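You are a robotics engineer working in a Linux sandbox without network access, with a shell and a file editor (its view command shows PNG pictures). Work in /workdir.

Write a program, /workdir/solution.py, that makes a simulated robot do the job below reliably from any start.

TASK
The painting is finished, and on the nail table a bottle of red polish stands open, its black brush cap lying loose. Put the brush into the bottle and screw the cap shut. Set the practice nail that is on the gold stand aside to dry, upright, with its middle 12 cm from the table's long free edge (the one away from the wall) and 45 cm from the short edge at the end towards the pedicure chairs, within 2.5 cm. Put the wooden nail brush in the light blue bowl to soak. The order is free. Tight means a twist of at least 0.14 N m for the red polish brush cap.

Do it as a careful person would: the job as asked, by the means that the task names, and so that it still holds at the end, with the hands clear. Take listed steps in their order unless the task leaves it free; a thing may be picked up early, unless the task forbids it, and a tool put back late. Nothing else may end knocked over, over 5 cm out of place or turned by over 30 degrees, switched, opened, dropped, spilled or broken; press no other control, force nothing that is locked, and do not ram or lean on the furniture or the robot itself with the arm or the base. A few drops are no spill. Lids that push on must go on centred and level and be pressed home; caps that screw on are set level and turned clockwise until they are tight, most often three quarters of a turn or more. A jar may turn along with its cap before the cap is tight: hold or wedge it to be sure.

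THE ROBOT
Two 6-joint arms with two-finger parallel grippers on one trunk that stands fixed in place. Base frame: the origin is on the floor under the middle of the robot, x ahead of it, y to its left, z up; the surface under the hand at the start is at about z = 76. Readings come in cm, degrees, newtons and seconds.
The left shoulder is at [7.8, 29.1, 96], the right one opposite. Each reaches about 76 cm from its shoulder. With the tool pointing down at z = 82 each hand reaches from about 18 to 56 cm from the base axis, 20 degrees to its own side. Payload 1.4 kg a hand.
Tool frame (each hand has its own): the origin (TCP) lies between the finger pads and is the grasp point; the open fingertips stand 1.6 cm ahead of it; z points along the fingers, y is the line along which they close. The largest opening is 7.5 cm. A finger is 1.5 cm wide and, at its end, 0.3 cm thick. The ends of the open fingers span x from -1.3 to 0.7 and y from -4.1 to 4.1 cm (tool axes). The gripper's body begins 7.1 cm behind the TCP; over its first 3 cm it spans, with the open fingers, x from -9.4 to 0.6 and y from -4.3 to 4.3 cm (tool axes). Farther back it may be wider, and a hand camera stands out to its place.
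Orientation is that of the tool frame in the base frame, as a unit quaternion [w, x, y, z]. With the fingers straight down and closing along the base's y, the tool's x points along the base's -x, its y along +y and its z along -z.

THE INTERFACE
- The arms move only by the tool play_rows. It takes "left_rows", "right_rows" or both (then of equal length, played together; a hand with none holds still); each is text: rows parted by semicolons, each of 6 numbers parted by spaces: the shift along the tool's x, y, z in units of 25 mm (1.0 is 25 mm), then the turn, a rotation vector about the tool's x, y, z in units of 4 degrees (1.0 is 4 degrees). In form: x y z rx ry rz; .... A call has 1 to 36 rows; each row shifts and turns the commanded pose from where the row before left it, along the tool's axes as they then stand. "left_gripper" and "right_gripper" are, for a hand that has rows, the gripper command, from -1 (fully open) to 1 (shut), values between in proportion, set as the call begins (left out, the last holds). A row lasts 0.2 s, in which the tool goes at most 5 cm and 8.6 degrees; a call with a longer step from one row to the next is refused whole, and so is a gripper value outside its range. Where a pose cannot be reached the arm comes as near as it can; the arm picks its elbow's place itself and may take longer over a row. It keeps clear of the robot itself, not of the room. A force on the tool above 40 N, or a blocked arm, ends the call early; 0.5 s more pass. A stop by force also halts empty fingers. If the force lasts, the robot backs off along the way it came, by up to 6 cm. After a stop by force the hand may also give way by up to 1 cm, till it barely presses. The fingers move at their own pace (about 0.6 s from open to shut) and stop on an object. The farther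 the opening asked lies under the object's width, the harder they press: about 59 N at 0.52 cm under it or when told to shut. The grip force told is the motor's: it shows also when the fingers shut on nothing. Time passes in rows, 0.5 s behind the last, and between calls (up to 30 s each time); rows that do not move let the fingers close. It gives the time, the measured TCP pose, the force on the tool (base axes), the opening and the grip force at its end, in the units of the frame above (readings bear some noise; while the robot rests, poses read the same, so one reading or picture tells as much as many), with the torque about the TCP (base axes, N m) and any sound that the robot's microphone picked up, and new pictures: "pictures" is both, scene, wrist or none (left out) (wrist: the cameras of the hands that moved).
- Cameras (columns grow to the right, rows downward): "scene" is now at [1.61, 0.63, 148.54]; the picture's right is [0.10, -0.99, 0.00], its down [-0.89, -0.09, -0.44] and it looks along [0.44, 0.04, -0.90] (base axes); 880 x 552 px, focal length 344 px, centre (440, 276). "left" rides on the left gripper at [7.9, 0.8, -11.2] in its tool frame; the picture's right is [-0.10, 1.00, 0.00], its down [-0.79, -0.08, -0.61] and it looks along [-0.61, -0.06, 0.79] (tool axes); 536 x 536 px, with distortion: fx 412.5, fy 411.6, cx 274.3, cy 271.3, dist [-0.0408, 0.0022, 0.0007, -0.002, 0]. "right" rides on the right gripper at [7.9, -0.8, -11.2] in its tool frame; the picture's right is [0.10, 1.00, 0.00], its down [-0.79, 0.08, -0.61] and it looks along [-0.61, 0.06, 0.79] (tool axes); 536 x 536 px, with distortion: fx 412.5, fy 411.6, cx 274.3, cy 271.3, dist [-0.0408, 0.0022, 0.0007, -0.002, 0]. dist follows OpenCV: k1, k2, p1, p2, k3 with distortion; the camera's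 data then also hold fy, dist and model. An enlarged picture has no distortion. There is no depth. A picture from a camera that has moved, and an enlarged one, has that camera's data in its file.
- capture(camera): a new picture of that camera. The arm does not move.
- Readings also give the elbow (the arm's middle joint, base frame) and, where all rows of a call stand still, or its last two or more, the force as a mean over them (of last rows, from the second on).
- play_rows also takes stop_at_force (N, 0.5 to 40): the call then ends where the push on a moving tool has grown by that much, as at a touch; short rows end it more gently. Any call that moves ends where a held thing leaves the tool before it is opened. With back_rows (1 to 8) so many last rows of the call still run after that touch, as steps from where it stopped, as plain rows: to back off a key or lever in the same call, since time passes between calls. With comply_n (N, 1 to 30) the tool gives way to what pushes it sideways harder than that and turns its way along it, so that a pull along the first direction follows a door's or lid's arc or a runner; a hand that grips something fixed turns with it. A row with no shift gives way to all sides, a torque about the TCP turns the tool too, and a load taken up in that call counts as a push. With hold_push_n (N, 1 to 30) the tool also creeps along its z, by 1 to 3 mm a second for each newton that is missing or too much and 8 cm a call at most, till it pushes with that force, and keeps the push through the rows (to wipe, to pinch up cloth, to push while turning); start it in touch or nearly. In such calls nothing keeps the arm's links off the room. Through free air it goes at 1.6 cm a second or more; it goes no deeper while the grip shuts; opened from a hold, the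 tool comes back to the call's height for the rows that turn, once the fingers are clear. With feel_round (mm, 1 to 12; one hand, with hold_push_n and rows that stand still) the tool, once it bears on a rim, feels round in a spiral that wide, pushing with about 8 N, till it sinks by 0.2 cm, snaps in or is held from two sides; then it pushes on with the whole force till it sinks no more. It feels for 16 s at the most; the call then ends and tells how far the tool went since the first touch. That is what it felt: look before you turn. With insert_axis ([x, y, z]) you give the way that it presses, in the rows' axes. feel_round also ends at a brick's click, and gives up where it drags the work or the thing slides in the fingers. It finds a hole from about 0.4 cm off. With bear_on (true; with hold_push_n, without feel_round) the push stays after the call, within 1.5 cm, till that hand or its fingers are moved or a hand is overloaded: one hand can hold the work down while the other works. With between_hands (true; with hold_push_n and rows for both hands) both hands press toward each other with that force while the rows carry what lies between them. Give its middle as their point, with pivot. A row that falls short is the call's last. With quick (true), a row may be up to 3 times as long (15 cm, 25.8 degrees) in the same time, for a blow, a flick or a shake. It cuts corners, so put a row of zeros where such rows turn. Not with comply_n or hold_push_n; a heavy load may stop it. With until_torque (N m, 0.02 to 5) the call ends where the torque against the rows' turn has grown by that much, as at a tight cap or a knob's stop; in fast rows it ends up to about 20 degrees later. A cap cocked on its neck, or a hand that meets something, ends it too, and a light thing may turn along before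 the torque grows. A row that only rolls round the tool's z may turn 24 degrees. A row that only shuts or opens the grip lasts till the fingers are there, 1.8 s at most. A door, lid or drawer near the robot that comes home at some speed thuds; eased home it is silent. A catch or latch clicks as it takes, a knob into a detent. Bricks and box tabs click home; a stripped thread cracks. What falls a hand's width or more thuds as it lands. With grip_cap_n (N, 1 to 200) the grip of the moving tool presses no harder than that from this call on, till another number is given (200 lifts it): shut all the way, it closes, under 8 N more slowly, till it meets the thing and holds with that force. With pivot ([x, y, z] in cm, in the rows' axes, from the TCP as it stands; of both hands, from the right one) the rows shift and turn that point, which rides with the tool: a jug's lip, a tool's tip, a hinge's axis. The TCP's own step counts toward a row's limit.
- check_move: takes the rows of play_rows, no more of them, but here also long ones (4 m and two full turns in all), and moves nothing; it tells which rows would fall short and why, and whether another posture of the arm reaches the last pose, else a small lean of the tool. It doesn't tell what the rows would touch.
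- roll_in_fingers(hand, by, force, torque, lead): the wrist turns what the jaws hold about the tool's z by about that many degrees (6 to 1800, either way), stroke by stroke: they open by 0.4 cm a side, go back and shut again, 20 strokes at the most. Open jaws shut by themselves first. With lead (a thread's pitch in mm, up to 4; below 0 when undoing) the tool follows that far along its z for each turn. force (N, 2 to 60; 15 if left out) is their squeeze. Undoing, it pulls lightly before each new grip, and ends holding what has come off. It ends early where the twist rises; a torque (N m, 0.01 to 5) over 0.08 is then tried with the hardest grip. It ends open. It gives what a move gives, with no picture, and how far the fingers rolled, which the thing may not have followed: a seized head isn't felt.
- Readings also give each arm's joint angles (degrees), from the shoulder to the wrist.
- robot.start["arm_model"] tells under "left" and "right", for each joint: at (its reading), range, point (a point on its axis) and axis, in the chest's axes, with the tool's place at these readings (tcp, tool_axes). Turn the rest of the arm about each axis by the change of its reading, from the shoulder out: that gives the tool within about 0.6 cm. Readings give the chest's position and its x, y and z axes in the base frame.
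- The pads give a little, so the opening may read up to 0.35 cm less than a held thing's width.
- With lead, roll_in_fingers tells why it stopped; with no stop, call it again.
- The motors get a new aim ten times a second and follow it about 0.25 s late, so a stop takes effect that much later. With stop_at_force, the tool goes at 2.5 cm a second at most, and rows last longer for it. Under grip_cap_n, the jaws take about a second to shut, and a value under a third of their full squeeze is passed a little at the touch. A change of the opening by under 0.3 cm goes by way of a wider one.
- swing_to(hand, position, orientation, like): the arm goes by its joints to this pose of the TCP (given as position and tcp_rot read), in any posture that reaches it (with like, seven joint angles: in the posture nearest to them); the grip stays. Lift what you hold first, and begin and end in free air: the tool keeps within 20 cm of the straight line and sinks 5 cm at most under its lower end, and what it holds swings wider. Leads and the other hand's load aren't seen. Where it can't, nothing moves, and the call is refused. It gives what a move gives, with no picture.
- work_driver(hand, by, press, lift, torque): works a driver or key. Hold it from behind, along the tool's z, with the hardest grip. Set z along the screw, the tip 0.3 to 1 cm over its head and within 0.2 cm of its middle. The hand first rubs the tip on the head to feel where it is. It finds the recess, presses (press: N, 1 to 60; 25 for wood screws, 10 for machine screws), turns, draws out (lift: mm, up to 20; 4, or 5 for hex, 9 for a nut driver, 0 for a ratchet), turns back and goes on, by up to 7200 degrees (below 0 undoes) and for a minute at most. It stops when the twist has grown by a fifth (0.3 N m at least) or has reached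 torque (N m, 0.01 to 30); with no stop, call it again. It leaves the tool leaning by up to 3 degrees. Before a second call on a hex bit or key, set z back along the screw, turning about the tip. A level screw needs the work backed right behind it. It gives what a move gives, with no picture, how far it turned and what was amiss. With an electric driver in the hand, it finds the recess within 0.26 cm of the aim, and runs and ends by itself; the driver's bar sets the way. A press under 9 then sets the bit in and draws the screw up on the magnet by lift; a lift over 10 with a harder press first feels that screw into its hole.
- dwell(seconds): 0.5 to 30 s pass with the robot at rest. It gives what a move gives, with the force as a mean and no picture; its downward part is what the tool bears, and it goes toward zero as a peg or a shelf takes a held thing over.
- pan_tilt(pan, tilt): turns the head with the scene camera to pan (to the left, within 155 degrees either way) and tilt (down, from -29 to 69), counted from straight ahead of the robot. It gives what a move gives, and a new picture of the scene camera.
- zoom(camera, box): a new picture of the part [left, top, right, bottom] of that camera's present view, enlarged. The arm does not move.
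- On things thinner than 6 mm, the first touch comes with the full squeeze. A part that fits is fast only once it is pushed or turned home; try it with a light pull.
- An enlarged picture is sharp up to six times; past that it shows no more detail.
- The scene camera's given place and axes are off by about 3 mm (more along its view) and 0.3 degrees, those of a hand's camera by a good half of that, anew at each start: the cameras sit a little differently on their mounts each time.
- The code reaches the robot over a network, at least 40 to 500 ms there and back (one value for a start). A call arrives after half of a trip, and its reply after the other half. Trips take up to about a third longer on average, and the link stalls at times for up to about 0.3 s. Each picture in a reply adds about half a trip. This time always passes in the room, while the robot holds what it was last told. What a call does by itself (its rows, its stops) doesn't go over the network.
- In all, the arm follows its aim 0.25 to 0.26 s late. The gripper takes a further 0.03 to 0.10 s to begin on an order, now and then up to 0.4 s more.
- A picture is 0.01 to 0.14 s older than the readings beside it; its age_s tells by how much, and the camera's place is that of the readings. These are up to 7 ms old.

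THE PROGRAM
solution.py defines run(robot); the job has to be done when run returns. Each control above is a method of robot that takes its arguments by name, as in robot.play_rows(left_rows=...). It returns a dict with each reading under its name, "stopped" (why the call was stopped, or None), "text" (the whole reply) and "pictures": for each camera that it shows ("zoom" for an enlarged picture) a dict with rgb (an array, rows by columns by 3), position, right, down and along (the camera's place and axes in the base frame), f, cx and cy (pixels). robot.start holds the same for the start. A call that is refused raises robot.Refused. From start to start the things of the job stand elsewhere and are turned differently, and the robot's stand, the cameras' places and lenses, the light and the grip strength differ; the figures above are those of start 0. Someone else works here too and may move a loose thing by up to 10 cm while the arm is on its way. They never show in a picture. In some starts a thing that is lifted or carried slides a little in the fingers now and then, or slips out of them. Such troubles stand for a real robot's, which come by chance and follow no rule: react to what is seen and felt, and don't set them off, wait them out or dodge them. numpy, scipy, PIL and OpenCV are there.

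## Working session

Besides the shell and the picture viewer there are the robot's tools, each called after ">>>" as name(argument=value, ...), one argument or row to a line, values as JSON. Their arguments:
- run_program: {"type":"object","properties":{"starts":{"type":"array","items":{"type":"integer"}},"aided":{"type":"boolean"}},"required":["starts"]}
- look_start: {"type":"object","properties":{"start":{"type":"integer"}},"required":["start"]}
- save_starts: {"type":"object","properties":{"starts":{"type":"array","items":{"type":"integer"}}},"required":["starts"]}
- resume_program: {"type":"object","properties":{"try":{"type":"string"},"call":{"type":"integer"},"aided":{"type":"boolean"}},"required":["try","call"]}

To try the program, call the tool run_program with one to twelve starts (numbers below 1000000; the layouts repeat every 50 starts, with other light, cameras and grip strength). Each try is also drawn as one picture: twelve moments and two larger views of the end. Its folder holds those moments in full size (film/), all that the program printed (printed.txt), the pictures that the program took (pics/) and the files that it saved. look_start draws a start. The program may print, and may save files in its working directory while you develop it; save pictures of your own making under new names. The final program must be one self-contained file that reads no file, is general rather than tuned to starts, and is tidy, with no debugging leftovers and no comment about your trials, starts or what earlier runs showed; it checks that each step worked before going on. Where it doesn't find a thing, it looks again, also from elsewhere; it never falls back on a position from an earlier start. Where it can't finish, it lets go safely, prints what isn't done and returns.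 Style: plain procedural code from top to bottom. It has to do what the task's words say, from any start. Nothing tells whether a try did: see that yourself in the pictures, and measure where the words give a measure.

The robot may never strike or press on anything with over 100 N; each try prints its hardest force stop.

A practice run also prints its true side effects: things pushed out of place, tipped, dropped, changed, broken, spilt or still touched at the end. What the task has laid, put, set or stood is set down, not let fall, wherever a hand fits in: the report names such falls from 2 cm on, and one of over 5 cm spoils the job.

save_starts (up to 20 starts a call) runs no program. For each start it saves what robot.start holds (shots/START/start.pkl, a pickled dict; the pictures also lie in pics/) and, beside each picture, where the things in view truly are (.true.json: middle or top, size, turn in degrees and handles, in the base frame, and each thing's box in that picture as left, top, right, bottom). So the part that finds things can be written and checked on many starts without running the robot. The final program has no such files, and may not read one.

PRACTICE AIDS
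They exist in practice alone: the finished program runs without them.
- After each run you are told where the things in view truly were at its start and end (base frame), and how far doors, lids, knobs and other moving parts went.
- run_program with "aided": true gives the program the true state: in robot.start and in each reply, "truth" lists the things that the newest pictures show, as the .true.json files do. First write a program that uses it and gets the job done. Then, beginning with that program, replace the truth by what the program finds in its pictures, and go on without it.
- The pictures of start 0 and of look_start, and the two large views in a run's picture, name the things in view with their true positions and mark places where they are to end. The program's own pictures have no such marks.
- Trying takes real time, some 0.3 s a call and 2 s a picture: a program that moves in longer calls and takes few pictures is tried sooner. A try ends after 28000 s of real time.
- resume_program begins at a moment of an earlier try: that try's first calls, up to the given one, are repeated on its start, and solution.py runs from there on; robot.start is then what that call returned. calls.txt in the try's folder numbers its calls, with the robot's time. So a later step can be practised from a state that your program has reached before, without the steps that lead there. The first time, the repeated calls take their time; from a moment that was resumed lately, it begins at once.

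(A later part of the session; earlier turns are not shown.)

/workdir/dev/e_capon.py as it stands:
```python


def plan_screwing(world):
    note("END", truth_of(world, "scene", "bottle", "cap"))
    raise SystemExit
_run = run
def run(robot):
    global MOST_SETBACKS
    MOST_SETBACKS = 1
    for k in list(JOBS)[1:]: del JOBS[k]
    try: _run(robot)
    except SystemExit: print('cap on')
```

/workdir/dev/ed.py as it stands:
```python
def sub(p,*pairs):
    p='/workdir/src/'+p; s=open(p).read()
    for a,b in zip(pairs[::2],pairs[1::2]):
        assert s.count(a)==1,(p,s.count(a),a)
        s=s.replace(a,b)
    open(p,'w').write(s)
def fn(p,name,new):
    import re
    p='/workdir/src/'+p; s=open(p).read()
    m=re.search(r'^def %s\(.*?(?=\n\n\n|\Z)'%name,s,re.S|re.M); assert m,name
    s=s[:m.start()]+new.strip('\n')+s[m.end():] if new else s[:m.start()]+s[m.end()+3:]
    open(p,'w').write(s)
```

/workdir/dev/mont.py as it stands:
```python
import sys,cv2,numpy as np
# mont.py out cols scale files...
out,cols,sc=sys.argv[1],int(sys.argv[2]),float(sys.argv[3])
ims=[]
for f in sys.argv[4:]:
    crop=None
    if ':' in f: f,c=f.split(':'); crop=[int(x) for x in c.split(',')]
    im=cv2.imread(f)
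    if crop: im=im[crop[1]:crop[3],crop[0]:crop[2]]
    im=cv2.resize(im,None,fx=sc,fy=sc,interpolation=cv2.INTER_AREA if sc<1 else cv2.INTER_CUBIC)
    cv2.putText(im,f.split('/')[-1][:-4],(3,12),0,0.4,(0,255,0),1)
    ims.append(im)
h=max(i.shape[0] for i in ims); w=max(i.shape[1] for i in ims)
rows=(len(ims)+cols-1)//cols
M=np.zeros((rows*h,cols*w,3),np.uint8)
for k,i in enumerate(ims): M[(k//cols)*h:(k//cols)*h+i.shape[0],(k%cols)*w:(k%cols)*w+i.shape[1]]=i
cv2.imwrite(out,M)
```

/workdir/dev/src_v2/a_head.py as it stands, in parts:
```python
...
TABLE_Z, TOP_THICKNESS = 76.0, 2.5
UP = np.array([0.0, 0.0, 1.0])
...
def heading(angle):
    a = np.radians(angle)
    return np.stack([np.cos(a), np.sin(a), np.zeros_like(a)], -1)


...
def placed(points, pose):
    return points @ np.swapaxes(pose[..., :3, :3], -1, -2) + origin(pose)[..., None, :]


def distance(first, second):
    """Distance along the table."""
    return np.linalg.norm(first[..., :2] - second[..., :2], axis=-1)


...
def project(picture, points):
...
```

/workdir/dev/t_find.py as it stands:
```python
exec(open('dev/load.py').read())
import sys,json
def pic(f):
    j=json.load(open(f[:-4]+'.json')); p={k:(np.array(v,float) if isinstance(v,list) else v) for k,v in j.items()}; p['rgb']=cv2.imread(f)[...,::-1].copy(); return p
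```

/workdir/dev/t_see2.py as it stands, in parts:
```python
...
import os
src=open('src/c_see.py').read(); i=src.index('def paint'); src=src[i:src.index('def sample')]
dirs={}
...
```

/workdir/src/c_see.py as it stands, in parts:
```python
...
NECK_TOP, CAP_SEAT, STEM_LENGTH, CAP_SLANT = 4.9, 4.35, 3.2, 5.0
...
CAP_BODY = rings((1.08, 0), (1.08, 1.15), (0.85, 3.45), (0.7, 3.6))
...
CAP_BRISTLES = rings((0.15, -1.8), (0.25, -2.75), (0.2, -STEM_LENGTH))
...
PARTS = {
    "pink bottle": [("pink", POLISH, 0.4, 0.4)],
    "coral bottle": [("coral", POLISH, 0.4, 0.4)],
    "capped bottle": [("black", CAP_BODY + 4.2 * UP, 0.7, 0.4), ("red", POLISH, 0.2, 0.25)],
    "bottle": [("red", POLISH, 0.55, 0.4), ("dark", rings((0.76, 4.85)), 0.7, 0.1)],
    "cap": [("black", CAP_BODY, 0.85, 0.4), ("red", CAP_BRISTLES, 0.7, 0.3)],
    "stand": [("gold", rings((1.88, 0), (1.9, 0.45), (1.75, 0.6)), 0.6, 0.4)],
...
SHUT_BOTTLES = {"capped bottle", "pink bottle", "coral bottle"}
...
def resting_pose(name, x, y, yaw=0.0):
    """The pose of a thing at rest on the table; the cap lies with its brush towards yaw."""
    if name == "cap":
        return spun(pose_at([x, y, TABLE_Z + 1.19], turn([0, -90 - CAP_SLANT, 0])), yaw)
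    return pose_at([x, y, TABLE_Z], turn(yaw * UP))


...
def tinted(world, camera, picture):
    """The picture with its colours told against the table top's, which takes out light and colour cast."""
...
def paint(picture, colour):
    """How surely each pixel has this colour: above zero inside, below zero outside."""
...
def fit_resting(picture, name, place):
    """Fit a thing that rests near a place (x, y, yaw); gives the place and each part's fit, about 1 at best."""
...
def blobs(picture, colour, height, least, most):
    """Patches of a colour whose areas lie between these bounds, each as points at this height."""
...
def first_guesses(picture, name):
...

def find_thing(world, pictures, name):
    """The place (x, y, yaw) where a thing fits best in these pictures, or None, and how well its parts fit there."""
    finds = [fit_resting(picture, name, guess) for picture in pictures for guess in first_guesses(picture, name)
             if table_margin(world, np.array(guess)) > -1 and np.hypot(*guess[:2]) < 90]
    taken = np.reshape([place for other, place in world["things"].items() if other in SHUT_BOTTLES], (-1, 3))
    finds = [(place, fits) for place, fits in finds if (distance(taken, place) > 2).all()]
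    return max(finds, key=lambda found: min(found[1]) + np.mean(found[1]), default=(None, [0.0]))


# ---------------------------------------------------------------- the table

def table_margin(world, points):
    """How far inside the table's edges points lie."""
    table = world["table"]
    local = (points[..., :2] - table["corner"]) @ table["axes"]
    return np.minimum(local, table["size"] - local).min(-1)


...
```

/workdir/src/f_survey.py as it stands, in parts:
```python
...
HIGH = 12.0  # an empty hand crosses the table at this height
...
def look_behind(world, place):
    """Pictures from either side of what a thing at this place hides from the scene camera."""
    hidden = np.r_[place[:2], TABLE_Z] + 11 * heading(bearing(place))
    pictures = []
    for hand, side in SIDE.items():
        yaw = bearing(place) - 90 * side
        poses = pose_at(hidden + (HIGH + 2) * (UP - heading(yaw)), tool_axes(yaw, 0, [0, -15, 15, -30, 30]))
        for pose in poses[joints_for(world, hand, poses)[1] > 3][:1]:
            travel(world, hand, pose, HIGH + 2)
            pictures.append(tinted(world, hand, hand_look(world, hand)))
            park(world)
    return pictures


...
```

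>>> run_program(
  starts=[146,246,44,94,144,346,5,11],
  aided=true,
)

```text
start 146: the program ran to its end; ended at 252 s after 159 calls; force stops 0; side effects: none; picture: runs/044_start146/film.png
truly, at the start (base frame, cm): red polish middle [66.4, 1.5, 78.4], turned -103.0 degrees; practice nail on the gold stand middle [57.9, -7.9, 77.3], turned -39.0 degrees; nail table top [70.5, -12.5, 76.0], turned 0.0 degrees; nail brush middle [57.4, 13.0, 77.7], turned 85.0 degrees; soak bowl middle [42.7, -32.5, 78.8], turned 96.0 degrees; red polish brush cap middle [50.3, -15.1, 77.1], turned 0.0 degrees; pink polish brush cap middle [65.0, -5.0, 80.2], turned -90.0 degrees; pink polish middle [65.0, -5.0, 78.4], turned -90.0 degrees; practice nail on the grey stand middle [64.7, -28.5, 77.3], turned 0.0 degrees
truly, at the end (base frame, cm): red polish middle [66.5, 1.3, 78.4], turned -104.0 degrees; practice nail on the gold stand middle [57.9, -7.9, 77.3], turned -39.0 degrees; nail table top [70.5, -12.5, 76.0], turned 0.0 degrees; nail brush middle [57.4, 13.0, 77.7], turned 85.0 degrees; soak bowl middle [42.7, -32.5, 78.8], turned 96.0 degrees
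truly, parts that move: nail lamp key slides from 0 (shut) to 2 (open) mm: -0 at the start, -0 to -0 on the way, -0 at the end
cap on

start 246: the program ran to its end; ended at 184 s after 127 calls; force stops 0; side effects: none; picture: runs/044_start246/film.png
truly, at the start (base frame, cm): red polish middle [66.4, 1.5, 78.4], turned -103.0 degrees; practice nail on the gold stand middle [57.9, -7.9, 77.3], turned -39.0 degrees; nail table top [70.5, -12.5, 76.0], turned 0.0 degrees; nail brush middle [57.4, 13.0, 77.7], turned 85.0 degrees; soak bowl middle [42.7, -32.5, 78.8], turned 96.0 degrees; red polish brush cap middle [50.3, -15.1, 77.1], turned 0.0 degrees; pink polish brush cap middle [65.0, -5.0, 80.2], turned -90.0 degrees; pink polish middle [65.0, -5.0, 78.4], turned -90.0 degrees; coral polish brush cap middle [71.0, -12.0, 80.2], turned -70.0 degrees
truly, at the end (base frame, cm): red polish middle [66.5, 1.3, 78.4], turned -104.0 degrees; practice nail on the gold stand middle [57.9, -7.9, 77.3], turned -39.0 degrees; nail table top [70.5, -12.5, 76.0], turned 0.0 degrees; nail brush middle [57.4, 13.0, 77.7], turned 85.0 degrees; soak bowl middle [42.7, -32.5, 78.8], turned 96.0 degrees
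truly, parts that move: nail lamp key slides from 0 (shut) to 2 (open) mm: -0 at the start, -0 to -0 on the way, -0 at the end
cap on

start 44: the program ran to its end; ended at 376 s after 124 calls; force stops 0; side effects: none; picture: runs/044_start44/film.png
truly, at the start (base frame, cm): red polish middle [38.0, 7.2, 78.4], turned 11.0 degrees; practice nail on the gold stand middle [49.8, 4.3, 77.3], turned 91.0 degrees; nail table top [60.5, -2.5, 76.0], turned 0.0 degrees; nail brush middle [49.1, 21.9, 77.7], turned -71.0 degrees; soak bowl middle [34.0, -10.4, 78.8], turned 90.0 degrees; red polish brush cap middle [40.9, -6.0, 77.1], turned 16.0 degrees; pink polish brush cap middle [55.0, 5.0, 80.2], turned -90.0 degrees; pink polish middle [55.0, 5.0, 78.4], turned -90.0 degrees; coral polish brush cap middle [61.0, -2.0, 80.2], turned -70.0 degrees; coral polish middle [61.0, -2.0, 78.4], turned -70.0 degrees; nail lamp key middle [71.0, 25.0, 85.9], slid to -0.0 (shut 0.0, open 0.2); practice nail on the black stand middle [55.9, -26.0, 77.3], turned 0.0 degrees
truly, at the end (base frame, cm): red polish middle [38.0, 7.2, 78.4], turned 11.0 degrees; practice nail on the gold stand middle [49.8, 4.3, 77.3], turned 91.0 degrees; nail table top [60.5, -2.5, 76.0], turned 0.0 degrees; nail brush middle [49.1, 21.9, 77.7], turned -71.0 degrees; soak bowl middle [34.0, -10.4, 78.8], turned 90.0 degrees
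truly, parts that move: nail lamp key slides from 0 (shut) to 2 (open) mm: -0 at the start, -0 to -0 on the way, -0 at the end; sanitiser spray trigger turns from 0 (shut) to 20 (open) degrees: -0 at the start, -0 to -0 on the way, -0 at the end
Setback in screwing the red polish shut: the cap is not found.
Setback in screwing the red polish shut: the cap is not found.
Not done: screwing the red polish shut.

start 94: the program ran to its end; ended at 272 s after 162 calls; force stops 0; side effects: none; picture: runs/044_start94/film.png
truly, at the start (base frame, cm): red polish middle [38.0, 7.2, 78.4], turned 11.0 degrees; practice nail on the gold stand middle [49.8, 4.3, 77.3], turned 91.0 degrees; nail table top [60.5, -2.5, 76.0], turned 0.0 degrees; nail brush middle [49.1, 21.9, 77.7], turned -71.0 degrees; soak bowl middle [34.0, -10.4, 78.8], turned 90.0 degrees; red polish brush cap middle [40.9, -6.0, 77.1], turned 16.0 degrees; pink polish brush cap middle [55.0, 5.0, 80.2], turned -90.0 degrees; pink polish middle [55.0, 5.0, 78.4], turned -90.0 degrees; coral polish brush cap middle [61.0, -2.0, 80.2], turned -70.0 degrees; practice nail on the grey stand middle [54.7, -18.5, 77.3], turned 0.0 degrees; coral polish middle [61.0, -2.0, 78.4], turned -70.0 degrees; practice nail on the black stand middle [55.9, -26.0, 77.3], turned 0.0 degrees
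truly, at the end (base frame, cm): red polish middle [38.1, 7.2, 78.4], turned 10.0 degrees; practice nail on the gold stand middle [49.8, 4.3, 77.3], turned 91.0 degrees; nail table top [60.5, -2.5, 76.0], turned 0.0 degrees; nail brush middle [49.1, 21.9, 77.7], turned -71.0 degrees; soak bowl middle [31.4, -12.1, 78.8], turned 91.0 degrees
truly, parts that move: nail lamp key slides from 0 (shut) to 2 (open) mm: -0 at the start, -0 to -0 on the way, -0 at the end; sanitiser spray trigger turns from 0 (shut) to 20 (open) degrees: -0 at the start, -0 to -0 on the way, -0 at the end
cap on

start 144: the program ran to its end; ended at 311 s after 124 calls; force stops 0; side effects: none; picture: runs/044_start144/film.png
truly, at the start (base frame, cm): red polish middle [38.0, 7.2, 78.4], turned 11.0 degrees; practice nail on the gold stand middle [49.8, 4.3, 77.3], turned 91.0 degrees; nail table top [60.5, -2.5, 76.0], turned 0.0 degrees; nail brush middle [49.1, 21.9, 77.7], turned -71.0 degrees; soak bowl middle [34.0, -10.4, 78.8], turned 90.0 degrees; red polish brush cap middle [40.9, -6.0, 77.1], turned 16.0 degrees; pink polish brush cap middle [55.0, 5.0, 80.2], turned -90.0 degrees; pink polish middle [55.0, 5.0, 78.4], turned -90.0 degrees; practice nail on the grey stand middle [54.7, -18.5, 77.3], turned 0.0 degrees; coral polish brush cap middle [61.0, -2.0, 80.2], turned -70.0 degrees; coral polish middle [61.0, -2.0, 78.4], turned -70.0 degrees; nail lamp key middle [71.0, 25.0, 85.9], slid to -0.0 (shut 0.0, open 0.2); practice nail on the black stand middle [55.9, -26.0, 77.3], turned 0.0 degrees
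truly, at the end (base frame, cm): red polish middle [38.0, 7.2, 78.4], turned 11.0 degrees; practice nail on the gold stand middle [49.8, 4.3, 77.3], turned 91.0 degrees; nail table top [60.5, -2.5, 76.0], turned 0.0 degrees; nail brush middle [49.1, 21.9, 77.7], turned -71.0 degrees; soak bowl middle [34.0, -10.4, 78.8], turned 90.0 degrees
truly, parts that move: nail lamp key slides from 0 (shut) to 2 (open) mm: -0 at the start, -0 to -0 on the way, -0 at the end; sanitiser spray trigger turns from 0 (shut) to 20 (open) degrees: -0 at the start, -0 to -0 on the way, -0 at the end
Setback in screwing the red polish shut: the cap is not found.
Setback in screwing the red polish shut: the cap is not found.
Not done: screwing the red polish shut.

start 346: the program ran to its end; ended at 194 s after 146 calls; force stops 0; side effects: none; picture: runs/044_start346/film.png
truly, at the start (base frame, cm): red polish middle [66.4, 1.5, 78.4], turned -103.0 degrees; practice nail on the gold stand middle [57.9, -7.9, 77.3], turned -39.0 degrees; nail table top [70.5, -12.5, 76.0], turned 0.0 degrees; nail brush middle [57.4, 13.0, 77.7], turned 85.0 degrees; soak bowl middle [42.7, -32.5, 78.8], turned 96.0 degrees; red polish brush cap middle [50.3, -15.1, 77.1], turned 0.0 degrees; pink polish brush cap middle [65.0, -5.0, 80.2], turned -90.0 degrees
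truly, at the end (base frame, cm): red polish middle [66.3, 1.6, 78.4], turned -104.0 degrees; practice nail on the gold stand middle [57.9, -7.9, 77.3], turned -39.0 degrees; nail table top [70.5, -12.5, 76.0], turned 0.0 degrees; nail brush middle [57.4, 13.0, 77.7], turned 85.0 degrees; soak bowl middle [42.7, -32.5, 78.8], turned 96.0 degrees
truly, parts that move: nail lamp key slides from 0 (shut) to 2 (open) mm: -0 at the start, -0 to -0 on the way, -0 at the end
cap on

start 5: the program ran to its end; ended at 181 s after 120 calls; force stops 0; side effects: none; picture: runs/044_start5/film.png
truly, at the start (base frame, cm): red polish middle [54.9, 0.3, 78.4], turned 145.0 degrees; practice nail on the gold stand middle [52.3, -15.5, 77.3], turned -108.0 degrees; nail table top [70.5, -7.5, 76.0], turned 0.0 degrees; nail brush middle [65.8, 21.5, 77.7], turned 166.0 degrees; soak bowl middle [39.7, -22.6, 78.8], turned -80.0 degrees; red polish brush cap middle [50.3, -10.1, 77.1], turned 0.0 degrees; pink polish brush cap middle [65.0, 0.0, 80.2], turned -90.0 degrees
truly, at the end (base frame, cm): red polish middle [55.0, 0.6, 78.4], turned 146.0 degrees; practice nail on the gold stand middle [52.3, -15.5, 77.3], turned -108.0 degrees; nail table top [70.5, -7.5, 76.0], turned 0.0 degrees; nail brush middle [65.8, 21.5, 77.7], turned 166.0 degrees; soak bowl middle [39.7, -22.6, 78.8], turned -80.0 degrees
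truly, parts that move: nail lamp key slides from 0 (shut) to 2 (open) mm: -0 at the start, -0 to -0 on the way, -0 at the end
cap on

start 11: the program ran to its end; ended at 197 s after 124 calls; force stops 0; side effects: none; picture: runs/044_start11/film.png
truly, at the start (base frame, cm): red polish middle [40.7, 17.9, 78.4], turned -7.0 degrees; practice nail on the gold stand middle [56.1, 4.4, 77.3], turned 132.0 degrees; nail table top [65.8, 12.7, 76.0], turned 45.0 degrees; nail brush middle [33.7, 29.5, 77.7], turned 12.0 degrees; soak bowl middle [60.9, -22.9, 78.8], turned -10.0 degrees; yellow hand towel middle [28.7, 54.4, 76.3], its own corners [[28.3, 32.9, 76.3], [48.7, 52.5, 76.3], [29.5, 73.9, 76.3], [9.1, 54.3, 76.3]], 100% lying open; lotion cup middle [32.5, 74.9, 78.5], turned 45.0 degrees; nail lamp key middle [53.7, 39.6, 85.9], slid to -0.0 (shut 0.0, open 0.2); massage lotion pump middle [51.0, 70.8, 91.6], slid to -0.0 (shut 0.0, open 1.3); red polish brush cap middle [53.3, -3.4, 77.1], turned 45.0 degrees; nail lamp middle [56.6, 42.4, 80.8], turned 45.0 degrees; pink polish brush cap middle [56.6, 14.1, 80.2], turned -45.0 degrees; massage lotion bottle middle [52.0, 71.8, 82.1], turned -45.0 degrees; pink polish middle [56.6, 14.1, 78.4], turned -45.0 degrees; nail lamp plug middle [60.4, 70.2, 96.0], turned -45.0 degrees; kitchen timer middle [41.7, 81.3, 77.7], turned -45.0 degrees
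truly, at the end (base frame, cm): red polish middle [40.7, 18.0, 78.4], turned -8.0 degrees; practice nail on the gold stand middle [56.1, 4.4, 77.3], turned 132.0 degrees; nail table top [65.8, 12.7, 76.0], turned 45.0 degrees; nail brush middle [33.7, 29.5, 77.7], turned 12.0 degrees; soak bowl middle [60.9, -22.9, 78.8], turned -10.0 degrees
truly, parts that move: nail lamp key slides from 0 (shut) to 2 (open) mm: -0 at the start, -0 to -0 on the way, -0 at the end; massage lotion pump slides from 0 (shut) to 13 (open) mm: -0 at the start, -0 to -0 on the way, -0 at the end
cap on
```

```bash
cd /workdir; for d in runs/044*; do echo "== $d"; grep -E "rough|entered|pushed|SETBACK|grip bowl|eased|again bowl|room" $d/more.txt | cut -c1-130; echo dabs $(grep -c "  dab" $d/more.txt); done; python3 dev/t_dab.py 9 044; cat runs/044_start44/log.txt | cut -c1-200 | head -30; ls runs/044_start44/pics | head -60 | tr '\n' ' '
```

```text
== runs/044_start11
 rough [0.35 -0.09 -0.01] 0.73
 entered [0. 0.04 0.03]
 rough [-0.04 0.12 -0.05] 0.78
 pushed 0.77 true depth -0.01 side -0.10 z 80.6 tilts 1 0
 rough [0.43 0.14 0.05] 0.75
dabs 2
== runs/044_start144
SETBACK 113.50 the cap is not found
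SETBACK 212.00 the cap is not found
dabs 0
== runs/044_start146
 rough [0.37 0.34 -0.14] 0.98
 entered [0.01 0. 0.19]
 rough [0.22 -0.18 -0.18] 0.94
 entered [0.15 -0.05 -0.14]
 rough [0.04 -0.15 0.02] 0.92
 pushed 0.71 true depth 0.10 side 0.02 z 80.6 tilts 3 3
 rough [0.23 -0.2 0.02] 0.91
dabs 10
== runs/044_start246
 rough [-0.23 0.05 -0.2] 0.94
 entered [-0.02 0.01 0.24]
 rough [0.16 0.02 -0.12] 0.91
 pushed 0.81 true depth 0.09 side 0.03 z 80.6 tilts 3 3
 rough [-0.2 0.08 0.05] 0.88
dabs 3
== runs/044_start346
 rough [0.06 0.25 -0.37] 0.91
 entered [0.08 -0.11 0.41]
 rough [0.25 -0.18 -0.15] 0.78
 pushed 0.68 true depth 0.11 side -0.09 z 80.6 tilts 4 4
 rough [0.32 -0.02 0.] 0.86
dabs 8
== runs/044_start44
SETBACK 136.80 the cap is not found
SETBACK 255.60 the cap is not found
dabs 0
== runs/044_start5
 rough [0.23 -0.02 -0.05] 0.95
 entered [0.02 0.04 0.06]
 rough [-0. 0.01 -0.] 0.91
 pushed 0.81 true depth 0.00 side 0.00 z 80.6 tilts 2 2
 rough [0.57 0.13 -0.05] 0.89
dabs 2
== runs/044_start94
 room bottle [1.85 3.2 0.] 1.58 50.62
 room bottle [0. 3.7 0.] 1.58 48.62
 room bowl [-3.2 1.85 0.] 1.58 4.21
 room bowl [-3.7 0. 0.] 1.58 3.75
 room bowl [-3.2 -1.85 0.] 1.58 3.64
  again bowl [0. 0.13 -2.47] [0.96]
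 grip bowl 1.03 [0.03 -0.17 -0.35]
 eased bowl [0.84 -0.13 0.26] [0.2 -0.22 0.31] [(31.4, -12.2, 78.9, 91.0, 2)]
 rough [-0.05 -0.31 -0.02] 0.95
 entered [-0.09 -0.01 0.09]
 rough [0.05 0.13 -0.05] 0.95
 pushed 0.91 true depth 0.10 side -0.01 z 80.6 tilts 2 2
 rough [-0.01 -0.43 0.22] 0.94
dabs 6
0 0 nan in 6 [0.17 0.22] miss 2 [0.16 0.23 0.32 0.41 0.49]
1 3 [ 0.09  0.07  0.04  0.06 -0.11  0.1   0.14 -0.01] in 6 [0.14 0.18] miss 17 [0.1  0.2  0.28 0.32 0.42]
look left 9 7 40.10 [-0.05 0.5 -0.21 1.33 0.12 1.12] [-0.05 0.5 -0.21 1.33 0.12 1.12]
look right 10 8 45.30 [-0.22 0.2 -0.08 1.12 -0.62 -1.43] [-0.22 0.2 -0.08 1.12 -0.62 -1.43]
look left 19 18 136.75 [0.09 0.14 0.09 -0.33 -0.45 0.2] [-0.07 0.49 -0.02 0.99 0.08 1.14]
look left 10 8 62.37 [0.14 0.02 -0.1 -0.01 -0.12 0.24] [0.17 0.47 -0.06 1.29 -0.52 1.09]
look left 6 6 37.56 [-0.02 0.27 -0.14 0.7 -0.21 -0.08] [-0.01 0.75 -0.4 1.48 0.02 1.23]
look left 17 16 127.90 [-0.01 -0.04 0.09 -0.08 -0.18 -0.08] [-0.1 0.46 -0.05 1.22 0.03 0.87]
look right 11 9 64.54 [-0.19 0.03 0.05 -0.21 0.04 0.15] [-0.36 0.29 -0.01 1.08 -0.38 -1.19]
look right 4 4 27.21 [0.19 0.16 -0.19 -0.15 -0.08 -0.14] [-0.16 0.23 -0.26 1.1 -0.18 -1.41]
look right 22 21 159.54 [-0.21 0.04 0.03 -0.54 -0.07 0.28] [-0.57 0.21 -0.22 0.68 0.43 -0.43]
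look right 8 7 52.07 [-0.13 0.06 0.03 -0.05 0.02 0.11] [-0.33 0.5 0.01 0.85 -0.43 -1.14]
survey | pink bottle [54.3 5.3] [1.41] | coral bottle [60.4 -1.7] [1.41] | bottle [37.7 7.4] [1.28 1.41] | stand [49.6 4.6] [1.15] | brush [48.7 22.2] [1.61] | bowl [33.8 -10.1] [1.43] missing []
SETBACK 136.80 the cap is not found
look left 10 8 60.44 [-0.04 -0.04 -0.02 -0.05 0.02 0.] [-0.03 0.55 -0.25 1.31 0.13 1.17]
look right 11 9 66.32 [0. 0.01 0.03 0.1 -0.02 -0.2] [-0.19 0.2 -0.04 1.16 -0.64 -1.45]
look left 18 17 134.06 [0.01 0.07 -0.01 -0.05 -0.01 0.21] [-0.08 0.52 -0.02 1.08 0.03 1.19]
look left 10 8 64.47 [0.05 0.04 -0.01 0. -0.05 0.06] [0.16 0.45 -0.06 1.28 -0.51 1.12]
look left 7 7 47.10 [-0.02 -0.05 -0.02 0.22 -0.15 -0.13] [-0.02 0.69 -0.43 1.47 0.02 1.12]
look left 17 16 129.78 [0. 0.01 0.04 -0.04 -0.07 -0.06] [-0.1 0.48 -0.05 1.22 0. 0.9]
look right 11 9 67.95 [0.05 -0.09 0.02 0.05 -0.01 -0.06] [-0.35 0.26 0.01 1.07 -0.39 -1.26]
look right 4 4 30.57 [0.02 -0. -0.01 0.01 -0.06 -0.01] [-0.2 0.29 -0.24 1.04 -0.23 -1.47]
look right 22 21 163.73 [-0.09 0.07 0. -0.17 -0.09 0.16] [-0.61 0.23 -0.21 0.68 0.45 -0.43]
look right 8 7 53.34 [-0.07 0.03 -0. -0.03 0.06 0.13] [-0.37 0.5 0.01 0.83 -0.37 -1.14]
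survey missing []
SETBACK 255.60 the cap is not found
look left 9 8 61.23 [-0.03 -0.04 -0.02 -0.03 0.03 -0.02] [-0.03 0.54 -0.26 1.32 0.14 1.15]
look right 8 6 43.08 [0.01 0.01 0.01 0.04 -0.01 -0.11] [-0.16 0.2 -0.05 1.15 -0.65 -1.39]
look left 18 17 138.42 [0.03 0.05 0.02 -0.07 -0.01 0.12] [-0.08 0.51 -0.01 1.05 0.02 1.14]
look left 10 8 64.71 [0.04 0.07 -0.01 0.04 -0.03 0.05] [0.17 0.48 -0.06 1.33 -0.54 1.13]
look left 6 6 41.43 [-0.06 -0.08 -0.01 0.13 -0.12 -0.19] [-0.05 0.65 -0.42 1.45 0.02 1.01]
look left 17 16 130.42 [-0.01 0.02 -0. -0. 0.02 -0.06] [-0.12 0.48 -0.07 1.23 0.06 0.88]
000_left.json 000_left.png 000_right.json 000_right.png 000_scene.json 000_scene.png 004_scene.json 004_scene.png 005_scene.json 005_scene.png 006_scene.json 006_scene.png 007_scene.json 007_scene.png 008_scene.json 008_scene.png 009_zoom.json 009_zoom.png 010_zoom.json 010_zoom.png 011_zoom.json 011_zoom.png 012_zoom.json 012_zoom.png 013_zoom.json 013_zoom.png 018_scene.json 018_scene.png 019_zoom.json 019_zoom.png 020_zoom.json 020_zoom.png 021_zoom.json 021_zoom.png 022_zoom.json 022_zoom.png 029_left.json 029_left.png 034_right.json 034_right.png 038_left.json 038_left.png 042_left.json 042_left.png 044_left.json 044_left.png 047_left.json 047_left.png 051_right.json 051_right.png 054_right.json 054_right.png 056_right.json 056_right.png 059_right.json 059_right.png 061_scene.json 061_scene.png 062_zoom.json 062_zoom.png 
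numpy/_core/fromnumeric.py:3860: RuntimeWarning: Mean of empty slice.
  return _methods._mean(a, axis=axis, dtype=dtype,
numpy/_core/_methods.py:144: RuntimeWarning: invalid value encountered in scalar divide
  ret = ret.dtype.type(ret / rcount)
```

```bash
cd /workdir; p=runs/044_start44/pics; python3 dev/mont.py pics/a.png 3 0.8 $p/029_left.png $p/034_right.png $p/044_left.png $p/042_left.png $p/047_left.png $p/056_right.png
```

```text
(no output)
```

View /workdir/pics/a.png

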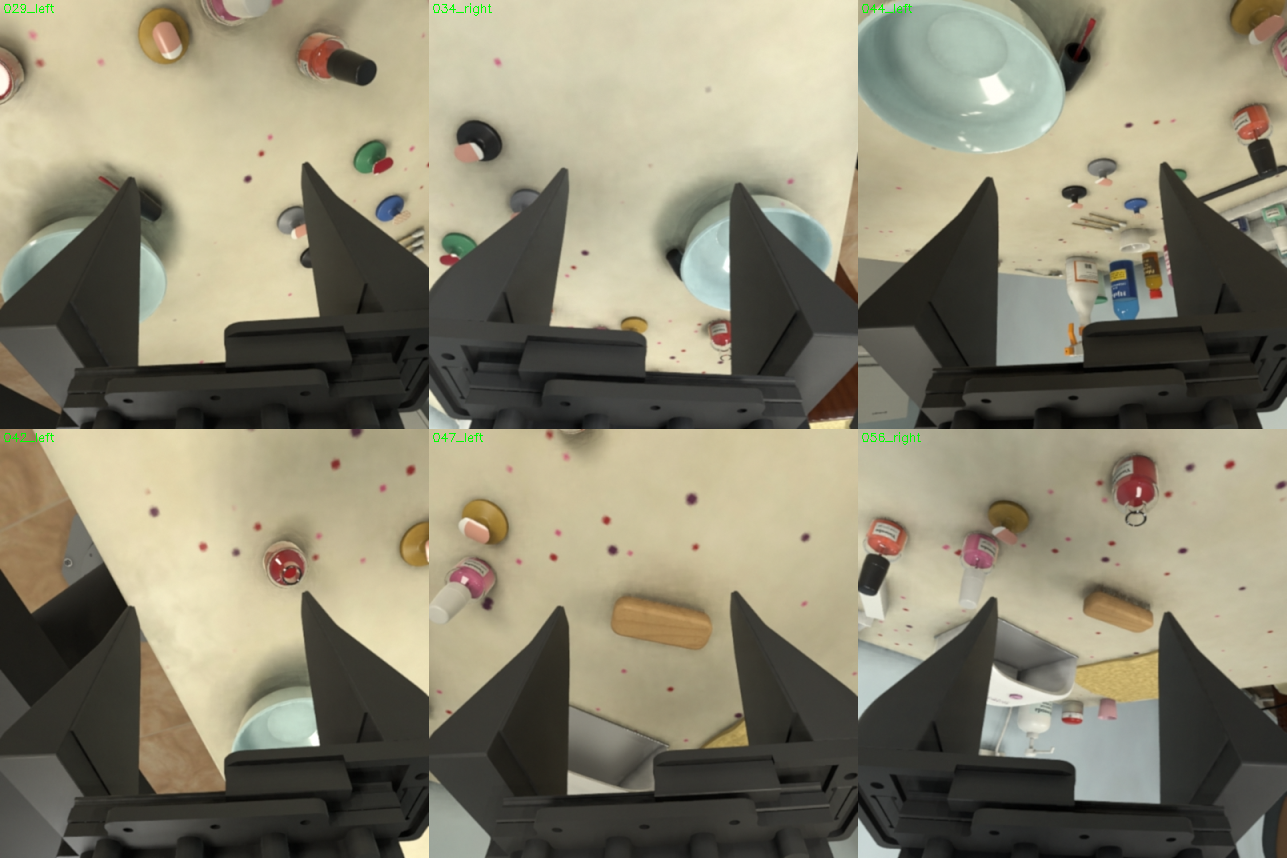

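```bash
cd /workdir; cat dev/load.py; ls runs/044_start44/*.pkl; cat > /tmp/t1.py <<'EOF'
exec(open('dev/t_find.py').read())
w=pickle.load(open(sorted(glob.glob('runs/044_start44/world*.pkl'))[0],'rb'))
for f in sys.argv[1:]:
    cam='left' if 'left' in f else 'right'
    p=tinted(w,cam,pic(f))
    print(f,[b.mean(0) for b in blobs(p,'red',1.3,0.25,14)],[b.mean(0) for b in blobs(p,'black',1.1,3,22)])
    for g in first_guesses(p,'cap'): print(g,fit_resting(p,'cap',g))
    im=p['rgb'][...,::-1].copy()
    for c,col in (('black',(255,255,0)),('red',(0,255,0))):
        m=paint(p,c)>0; im[m^ndimage.binary_erosion(m)]=col
    cv2.imwrite('pics/a.png',cv2.resize(im,None,fx=2,fy=2))
EOF
python3 /tmp/t1.py runs/044_start44/pics/044_left.png
```

```text
import glob
for _f_ in ['src/a_head.py','src/dbg.py']+sorted(glob.glob('src/[b-z]_*.py')): exec(compile(open(_f_).read(),_f_,'exec'))
np.set_printoptions(linewidth=200,suppress=True,precision=2)
def note(*a,level=1):
    if level<=LEVEL: print(*[_f(x) for x in a])
runs/044_start44/world136.pkl
runs/044_start44/world255.pkl
runs/044_start44/world374.pkl
runs/044_start44/pics/044_left.png [array([40.37, -5.92, 77.3 ]), array([ 91.72, -39.73,  77.3 ]), array([153.92, -95.72,  77.3 ])] [array([40.76, -8.02, 77.1 ]), array([ 55.46, -27.49,  77.1 ]), array([101.65, -52.71,  77.1 ]), array([100.62, -62.6 ,  77.1 ])]
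[np.float64(40.43943150325472), np.float64(-6.304383521506043), np.float64(100.69321313962918)] (array([ 40.7 ,  -7.08, 106.91]), [np.float64(0.5147058823529412), np.float64(1.1607142857142858)])
```

View /workdir/pics/a.png

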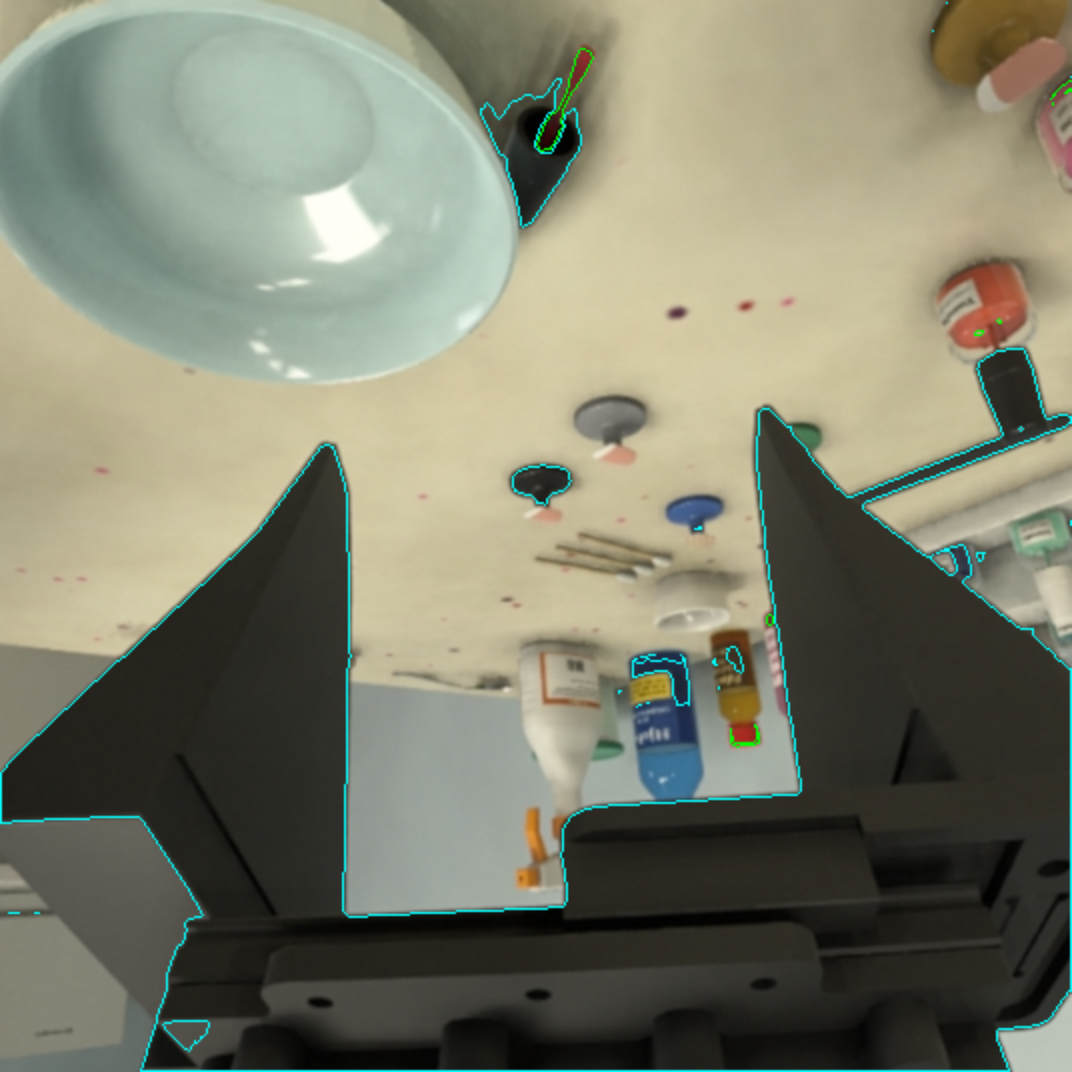

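```bash
cd /workdir; cat > /tmp/t2.py <<'EOF'
exec(open('dev/t_find.py').read())
import multiprocessing as mp
cv2.setNumThreads(1)
def one(d):
    ws=sorted(glob.glob(d+'/world*.pkl'))
    if not ws: return []
    w=pickle.load(open(ws[0],'rb')); out=[]
    if 'cap' not in w['things']: return []
    for f in sorted(glob.glob(d+'/pics/0[0-4]?_left.png')+glob.glob(d+'/pics/0[0-4]?_right.png'))[2:10]:
        p=tinted(w,'left' if 'left' in f else 'right',pic(f))
        for g in first_guesses(p,'cap'):
            if table_margin(w,np.array(g))>-1 and np.hypot(*g[:2])<90:
                pl,fits=fit_resting(p,'cap',g); out.append((f,distance(pl,w['things']['cap']),*fits))
    return out
with mp.Pool(2) as P: R=sum(P.map(one,sorted(glob.glob('runs/03[3-7]*')+glob.glob('runs/04*'))),[])
T=[r for r in R if r[1]<3]; F=sorted([r for r in R if r[1]>=3],key=lambda r:-min(r[2:]))
print(len(T),len(F),np.percentile([min(r[2:]) for r in T],[5,25,50]))
for r in F[:12]: print(r[0],np.array(r[1:]))
EOF
time python3 /tmp/t2.py
```

```text
145 10 [0.49 0.6  0.79]
runs/033_start2/pics/022_left.png [4.77 0.92 1.23]
runs/033_start21/pics/022_left.png [4.77 0.86 1.29]
runs/036_start27/pics/033_right.png [3.18 0.85 1.36]
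runs/033_start2/pics/017_left.png [6.06 0.79 1.32]
runs/034_start9/pics/023_left.png [3.13 0.66 1.32]
runs/034_start19/pics/045_right.png [25.    0.57  0.98]
runs/036_start15/pics/017_left.png [3.1  0.53 0.62]
runs/036_start6/pics/022_left.png [7.74 0.55 0.47]
runs/034_start28/pics/037_right.png [22.68  0.81  0.06]
runs/044_start94/pics/028_left.png [21.67  0.77  0.01]
real	0m8.973s
user	0m14.451s
sys	0m0.585s
```

```bash
cd /workdir; cat > /tmp/t3.py <<'EOF'
exec(open('dev/t_find.py').read())
import multiprocessing as mp
cv2.setNumThreads(1)
def one(d):
    ws=sorted(glob.glob(d+'/world*.pkl'))
    if not ws: return []
    w=pickle.load(open(ws[0],'rb')); out=[]
    if 'cap' not in w['things']: return []
    for f in sorted(glob.glob(d+'/pics/*_zoom.png'))[:5]:
        p=pic(f)
        if p['position'][2]<130: continue
        p=tinted(w,'scene',p)
        for n in ('cap','bottle','stand','brush','bowl'):
          if n not in w['things']: continue
          for g in first_guesses(p,n):
            if table_margin(w,np.array(g))>-1 and np.hypot(*g[:2])<90:
                pl,fits=fit_resting(p,n,g); out.append((f,n,distance(pl,w['things'][n]),*fits))
    return out
with mp.Pool(2) as P: R=sum(P.map(one,sorted(glob.glob('runs/03[0-7]*')+glob.glob('runs/04*'))),[])
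for n in ('cap','bottle','stand','brush','bowl'):
  T=[r for r in R if r[2]<3 and r[1]==n]; F=sorted([r for r in R if r[2]>=3 and r[1]==n],key=lambda r:-min(r[3:]))
  print(n,len(T),len(F),np.percentile([min(r[3:]) for r in T],[5,25,50]))
  for r in F[:5]: print('  ',r[0],np.array(r[2:]))
EOF
time python3 /tmp/t3.py
```

```text
cap 231 39 [0.49 0.68 0.99]
   runs/040_start146/pics/010_zoom.png [24.14  0.75  0.75]
   runs/040_start46/pics/009_zoom.png [24.53  0.74  0.76]
   runs/044_start146/pics/012_zoom.png [24.12  0.72  0.87]
   runs/037_start17/pics/009_zoom.png [24.37  0.75  0.6 ]
   runs/037_start17/pics/012_zoom.png [24.38  0.9   0.58]
bottle 254 0 [0.17 0.77 0.91]
stand 208 1 [0.67 1.04 1.17]
   runs/036_start4/pics/013_zoom.png [40.27  0.29]
brush 192 4 [0.62 1.04 1.22]
   runs/033_start11/pics/016_zoom.png [3.08 0.52]
   runs/036_start8/pics/013_zoom.png [3.17 0.39]
   runs/036_start14/pics/012_zoom.png [5.21 0.14]
   runs/036_start14/pics/013_zoom.png [5.29 0.14]
bowl 118 3 [0.47 1.22 1.43]
   runs/034_start19/pics/016_zoom.png [100.95   0.11]
   runs/034_start19/pics/017_zoom.png [9.08 0.06]
   runs/034_start19/pics/018_zoom.png [9.13 0.01]
real	0m16.313s
user	0m28.710s
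sys	0m1.721s
```

```bash
cd /workdir; cat > /tmp/t4.py <<'EOF'
exec(open('dev/t_find.py').read())
ims=[]
for d in sorted(glob.glob('runs/03[0-7]*')+glob.glob('runs/04*')):
    ws=sorted(glob.glob(d+'/world*.pkl'))
    if not ws: continue
    w=pickle.load(open(ws[0],'rb'))
    if 'cap' not in w['things']: continue
    for f in sorted(glob.glob(d+'/pics/*_zoom.png'))[:5]:
        p=pic(f)
        if p['position'][2]<130: continue
        p=tinted(w,'scene',p); n='cap'
        for g in first_guesses(p,n):
            if table_margin(w,np.array(g))>-1 and np.hypot(*g[:2])<90:
                pl,fits=fit_resting(p,n,g)
                if distance(pl,w['things'][n])>3 and min(fits)>0.15:
                    print(f,pl,np.array(fits),p['f'],{k:round(float(distance(v,pl)),1) for k,v in w['things'].items() if distance(v,pl)<8})
                    im=p['rgb'][...,::-1].copy()
                    c=project(p,np.r_[pl[:2],77]); r=6*p['f']/np.linalg.norm(np.r_[pl[:2],77]-p['position'])
                    im=cv2.resize(cv2.getRectSubPix(im,(int(2*r),int(2*r)),tuple(c)),(240,240))
                    for _,pts,*_ in PARTS[n]:
                        h=cv2.convexHull(((project(p,placed(pts,resting_pose(n,*pl)))-c)*120/r+120).astype(np.int32)); cv2.polylines(im,[h],True,(0,255,0),1)
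                    ims.append(im)
ims=ims[:10]
while len(ims)%5: ims.append(0*ims[0])
cv2.imwrite('pics/a.png',np.vstack([np.hstack(ims[i:i+5]) for i in range(0,len(ims),5)]))
EOF
python3 /tmp/t4.py
```

```text
runs/033_start11/pics/017_zoom.png [ 69.36  14.76 176.27] [0.44 0.47] 1098.1 {'coral bottle': 4.5}
runs/034_start34/pics/015_zoom.png [ 77.41   7.08 165.62] [0.26 1.09] 1097.6 {'coral bottle': 5.1}
runs/034_start34/pics/017_zoom.png [ 77.23   7.48 172.15] [0.44 0.89] 1097.6 {'coral bottle': 4.9}
runs/034_start36/pics/017_zoom.png [ 69.26  14.87 177.75] [0.46 0.44] 1096.8 {'coral bottle': 5.1}
runs/036_start31/pics/015_zoom.png [ 68.96  13.51 168.63] [0.22 1.  ] 1098.5 {'coral bottle': 4.9}
runs/036_start35/pics/017_zoom.png [ 69.16  15.16 176.75] [0.44 0.54] 1099.3 {'coral bottle': 4.4}
runs/037_start17/pics/009_zoom.png [ 74.56  -6.74 176.63] [0.75 0.6 ] 1097.6 {'coral bottle': 3.7}
runs/037_start17/pics/012_zoom.png [ 74.56  -6.7  175.55] [0.9  0.58] 1097.6 {'coral bottle': 3.7}
runs/040_start146/pics/010_zoom.png [ 74.28 -13.04 171.82] [0.75 0.75] 1098.3 {'coral bottle': 3.7}
runs/040_start296/pics/010_zoom.png [ 73.65 -12.73 172.67] [0.75 0.51] 1097.9 {'coral bottle': 3.6}
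runs/040_start296/pics/011_zoom.png [ 73.54 -12.46 167.81] [0.81 0.34] 1097.9 {'coral bottle': 3.5}
runs/040_start46/pics/009_zoom.png [ 74.92 -13.15 172.19] [0.74 0.76] 1098.5 {'coral bottle': 3.8}
runs/044_start11/pics/017_zoom.png [ 69.37  14.78 175.81] [0.44 0.49] 1096.1 {'coral bottle': 4.5}
runs/044_start146/pics/009_zoom.png [ 74.28 -13.08 172.73] [0.72 0.43] 1098.3 {'coral bottle': 3.7}
runs/044_start146/pics/010_zoom.png [ 74.26 -12.82 167.66] [0.74 0.39] 1098.3 {'coral bottle': 3.6}
runs/044_start146/pics/012_zoom.png [ 74.27 -13.06 172.33] [0.72 0.87] 1098.3 {'coral bottle': 3.7}
runs/044_start5/pics/010_zoom.png [ 73.53  -6.97 175.97] [0.86 0.46] 1097.8 {'coral bottle': 3.6}
```

View /workdir/pics/a.png

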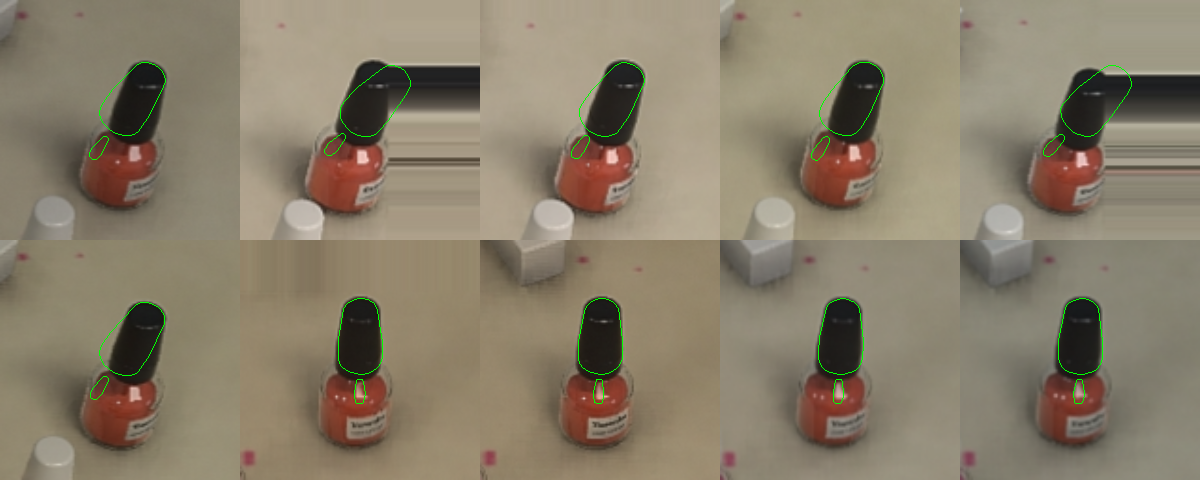

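```bash
cd /workdir; cat > /tmp/ed2.py <<'EOF'
exec(open('/workdir/dev/ed.py').read())
fn('c_see.py','find_thing','''
def find_thing(world, pictures, name):
    """The place (x, y, yaw) where a thing fits best in these pictures, or None, and how well its parts fit there."""
    finds = []
    for picture in pictures:
        decoys = np.reshape([place for other, place in world["things"].items() if other in SHUT_BOTTLES], (-1, 3))
        if name == "cap":  # a shut bottle's cap looks like one that lies farther along the line of sight
            decoys = decoys + (decoys - picture["position"]) * 3.4 / (picture["position"][2] - TABLE_Z - CAP_SEAT)
        fitted = [fit_resting(picture, name, guess) for guess in first_guesses(picture, name)
                  if table_margin(world, np.array(guess)) > -1 and np.hypot(*guess[:2]) < 90]
        finds += [(place, fits) for place, fits in fitted if (distance(decoys, place) > 2.6).all()]
    return max(finds, key=lambda found: min(found[1]) + np.mean(found[1]), default=(None, [0.0]))
''')
sub('c_see.py','("black", CAP_BODY, 0.85, 0.4), ("red", CAP_BRISTLES','("black", CAP_BODY, 0.7, 0.4), ("red", CAP_BRISTLES')
sub('f_survey.py','hidden + (HIGH + 2) * (UP - heading(yaw))','hidden + (HIGH + 2) * UP - 1.5 * heading(yaw)')
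EOF
python3 /tmp/ed2.py && dev/mk.sh dev/e_capon.py
cat > /tmp/t5.py <<'EOF'
exec(open('dev/t_find.py').read())
n=0
for d in sorted(glob.glob('runs/03[0-7]*')+glob.glob('runs/04*')):
    ws=sorted(glob.glob(d+'/world*.pkl'))
    if not ws: continue
    w=pickle.load(open(ws[0],'rb'))
    if 'cap' not in w['things']: continue
    for f in sorted(glob.glob(d+'/pics/*_zoom.png'))[:5]:
        p=pic(f)
        if p['position'][2]<130: continue
        pl,fits=find_thing(w,[tinted(w,'scene',p)],'cap'); n+=1
        if pl is not None and distance(pl,w['things']['cap'])>2 and min(fits)>0.1: print(f,pl,np.array(fits),list(w['things']))
print(n)
EOF
python3 /tmp/t5.py
```

```text
runs/035_start30/pics/015_zoom.png [ 69.52  13.41 169.85] [0.13 0.83] ['pink bottle', 'coral bottle', 'bottle', 'cap', 'stand', 'brush', 'bowl']
280
```

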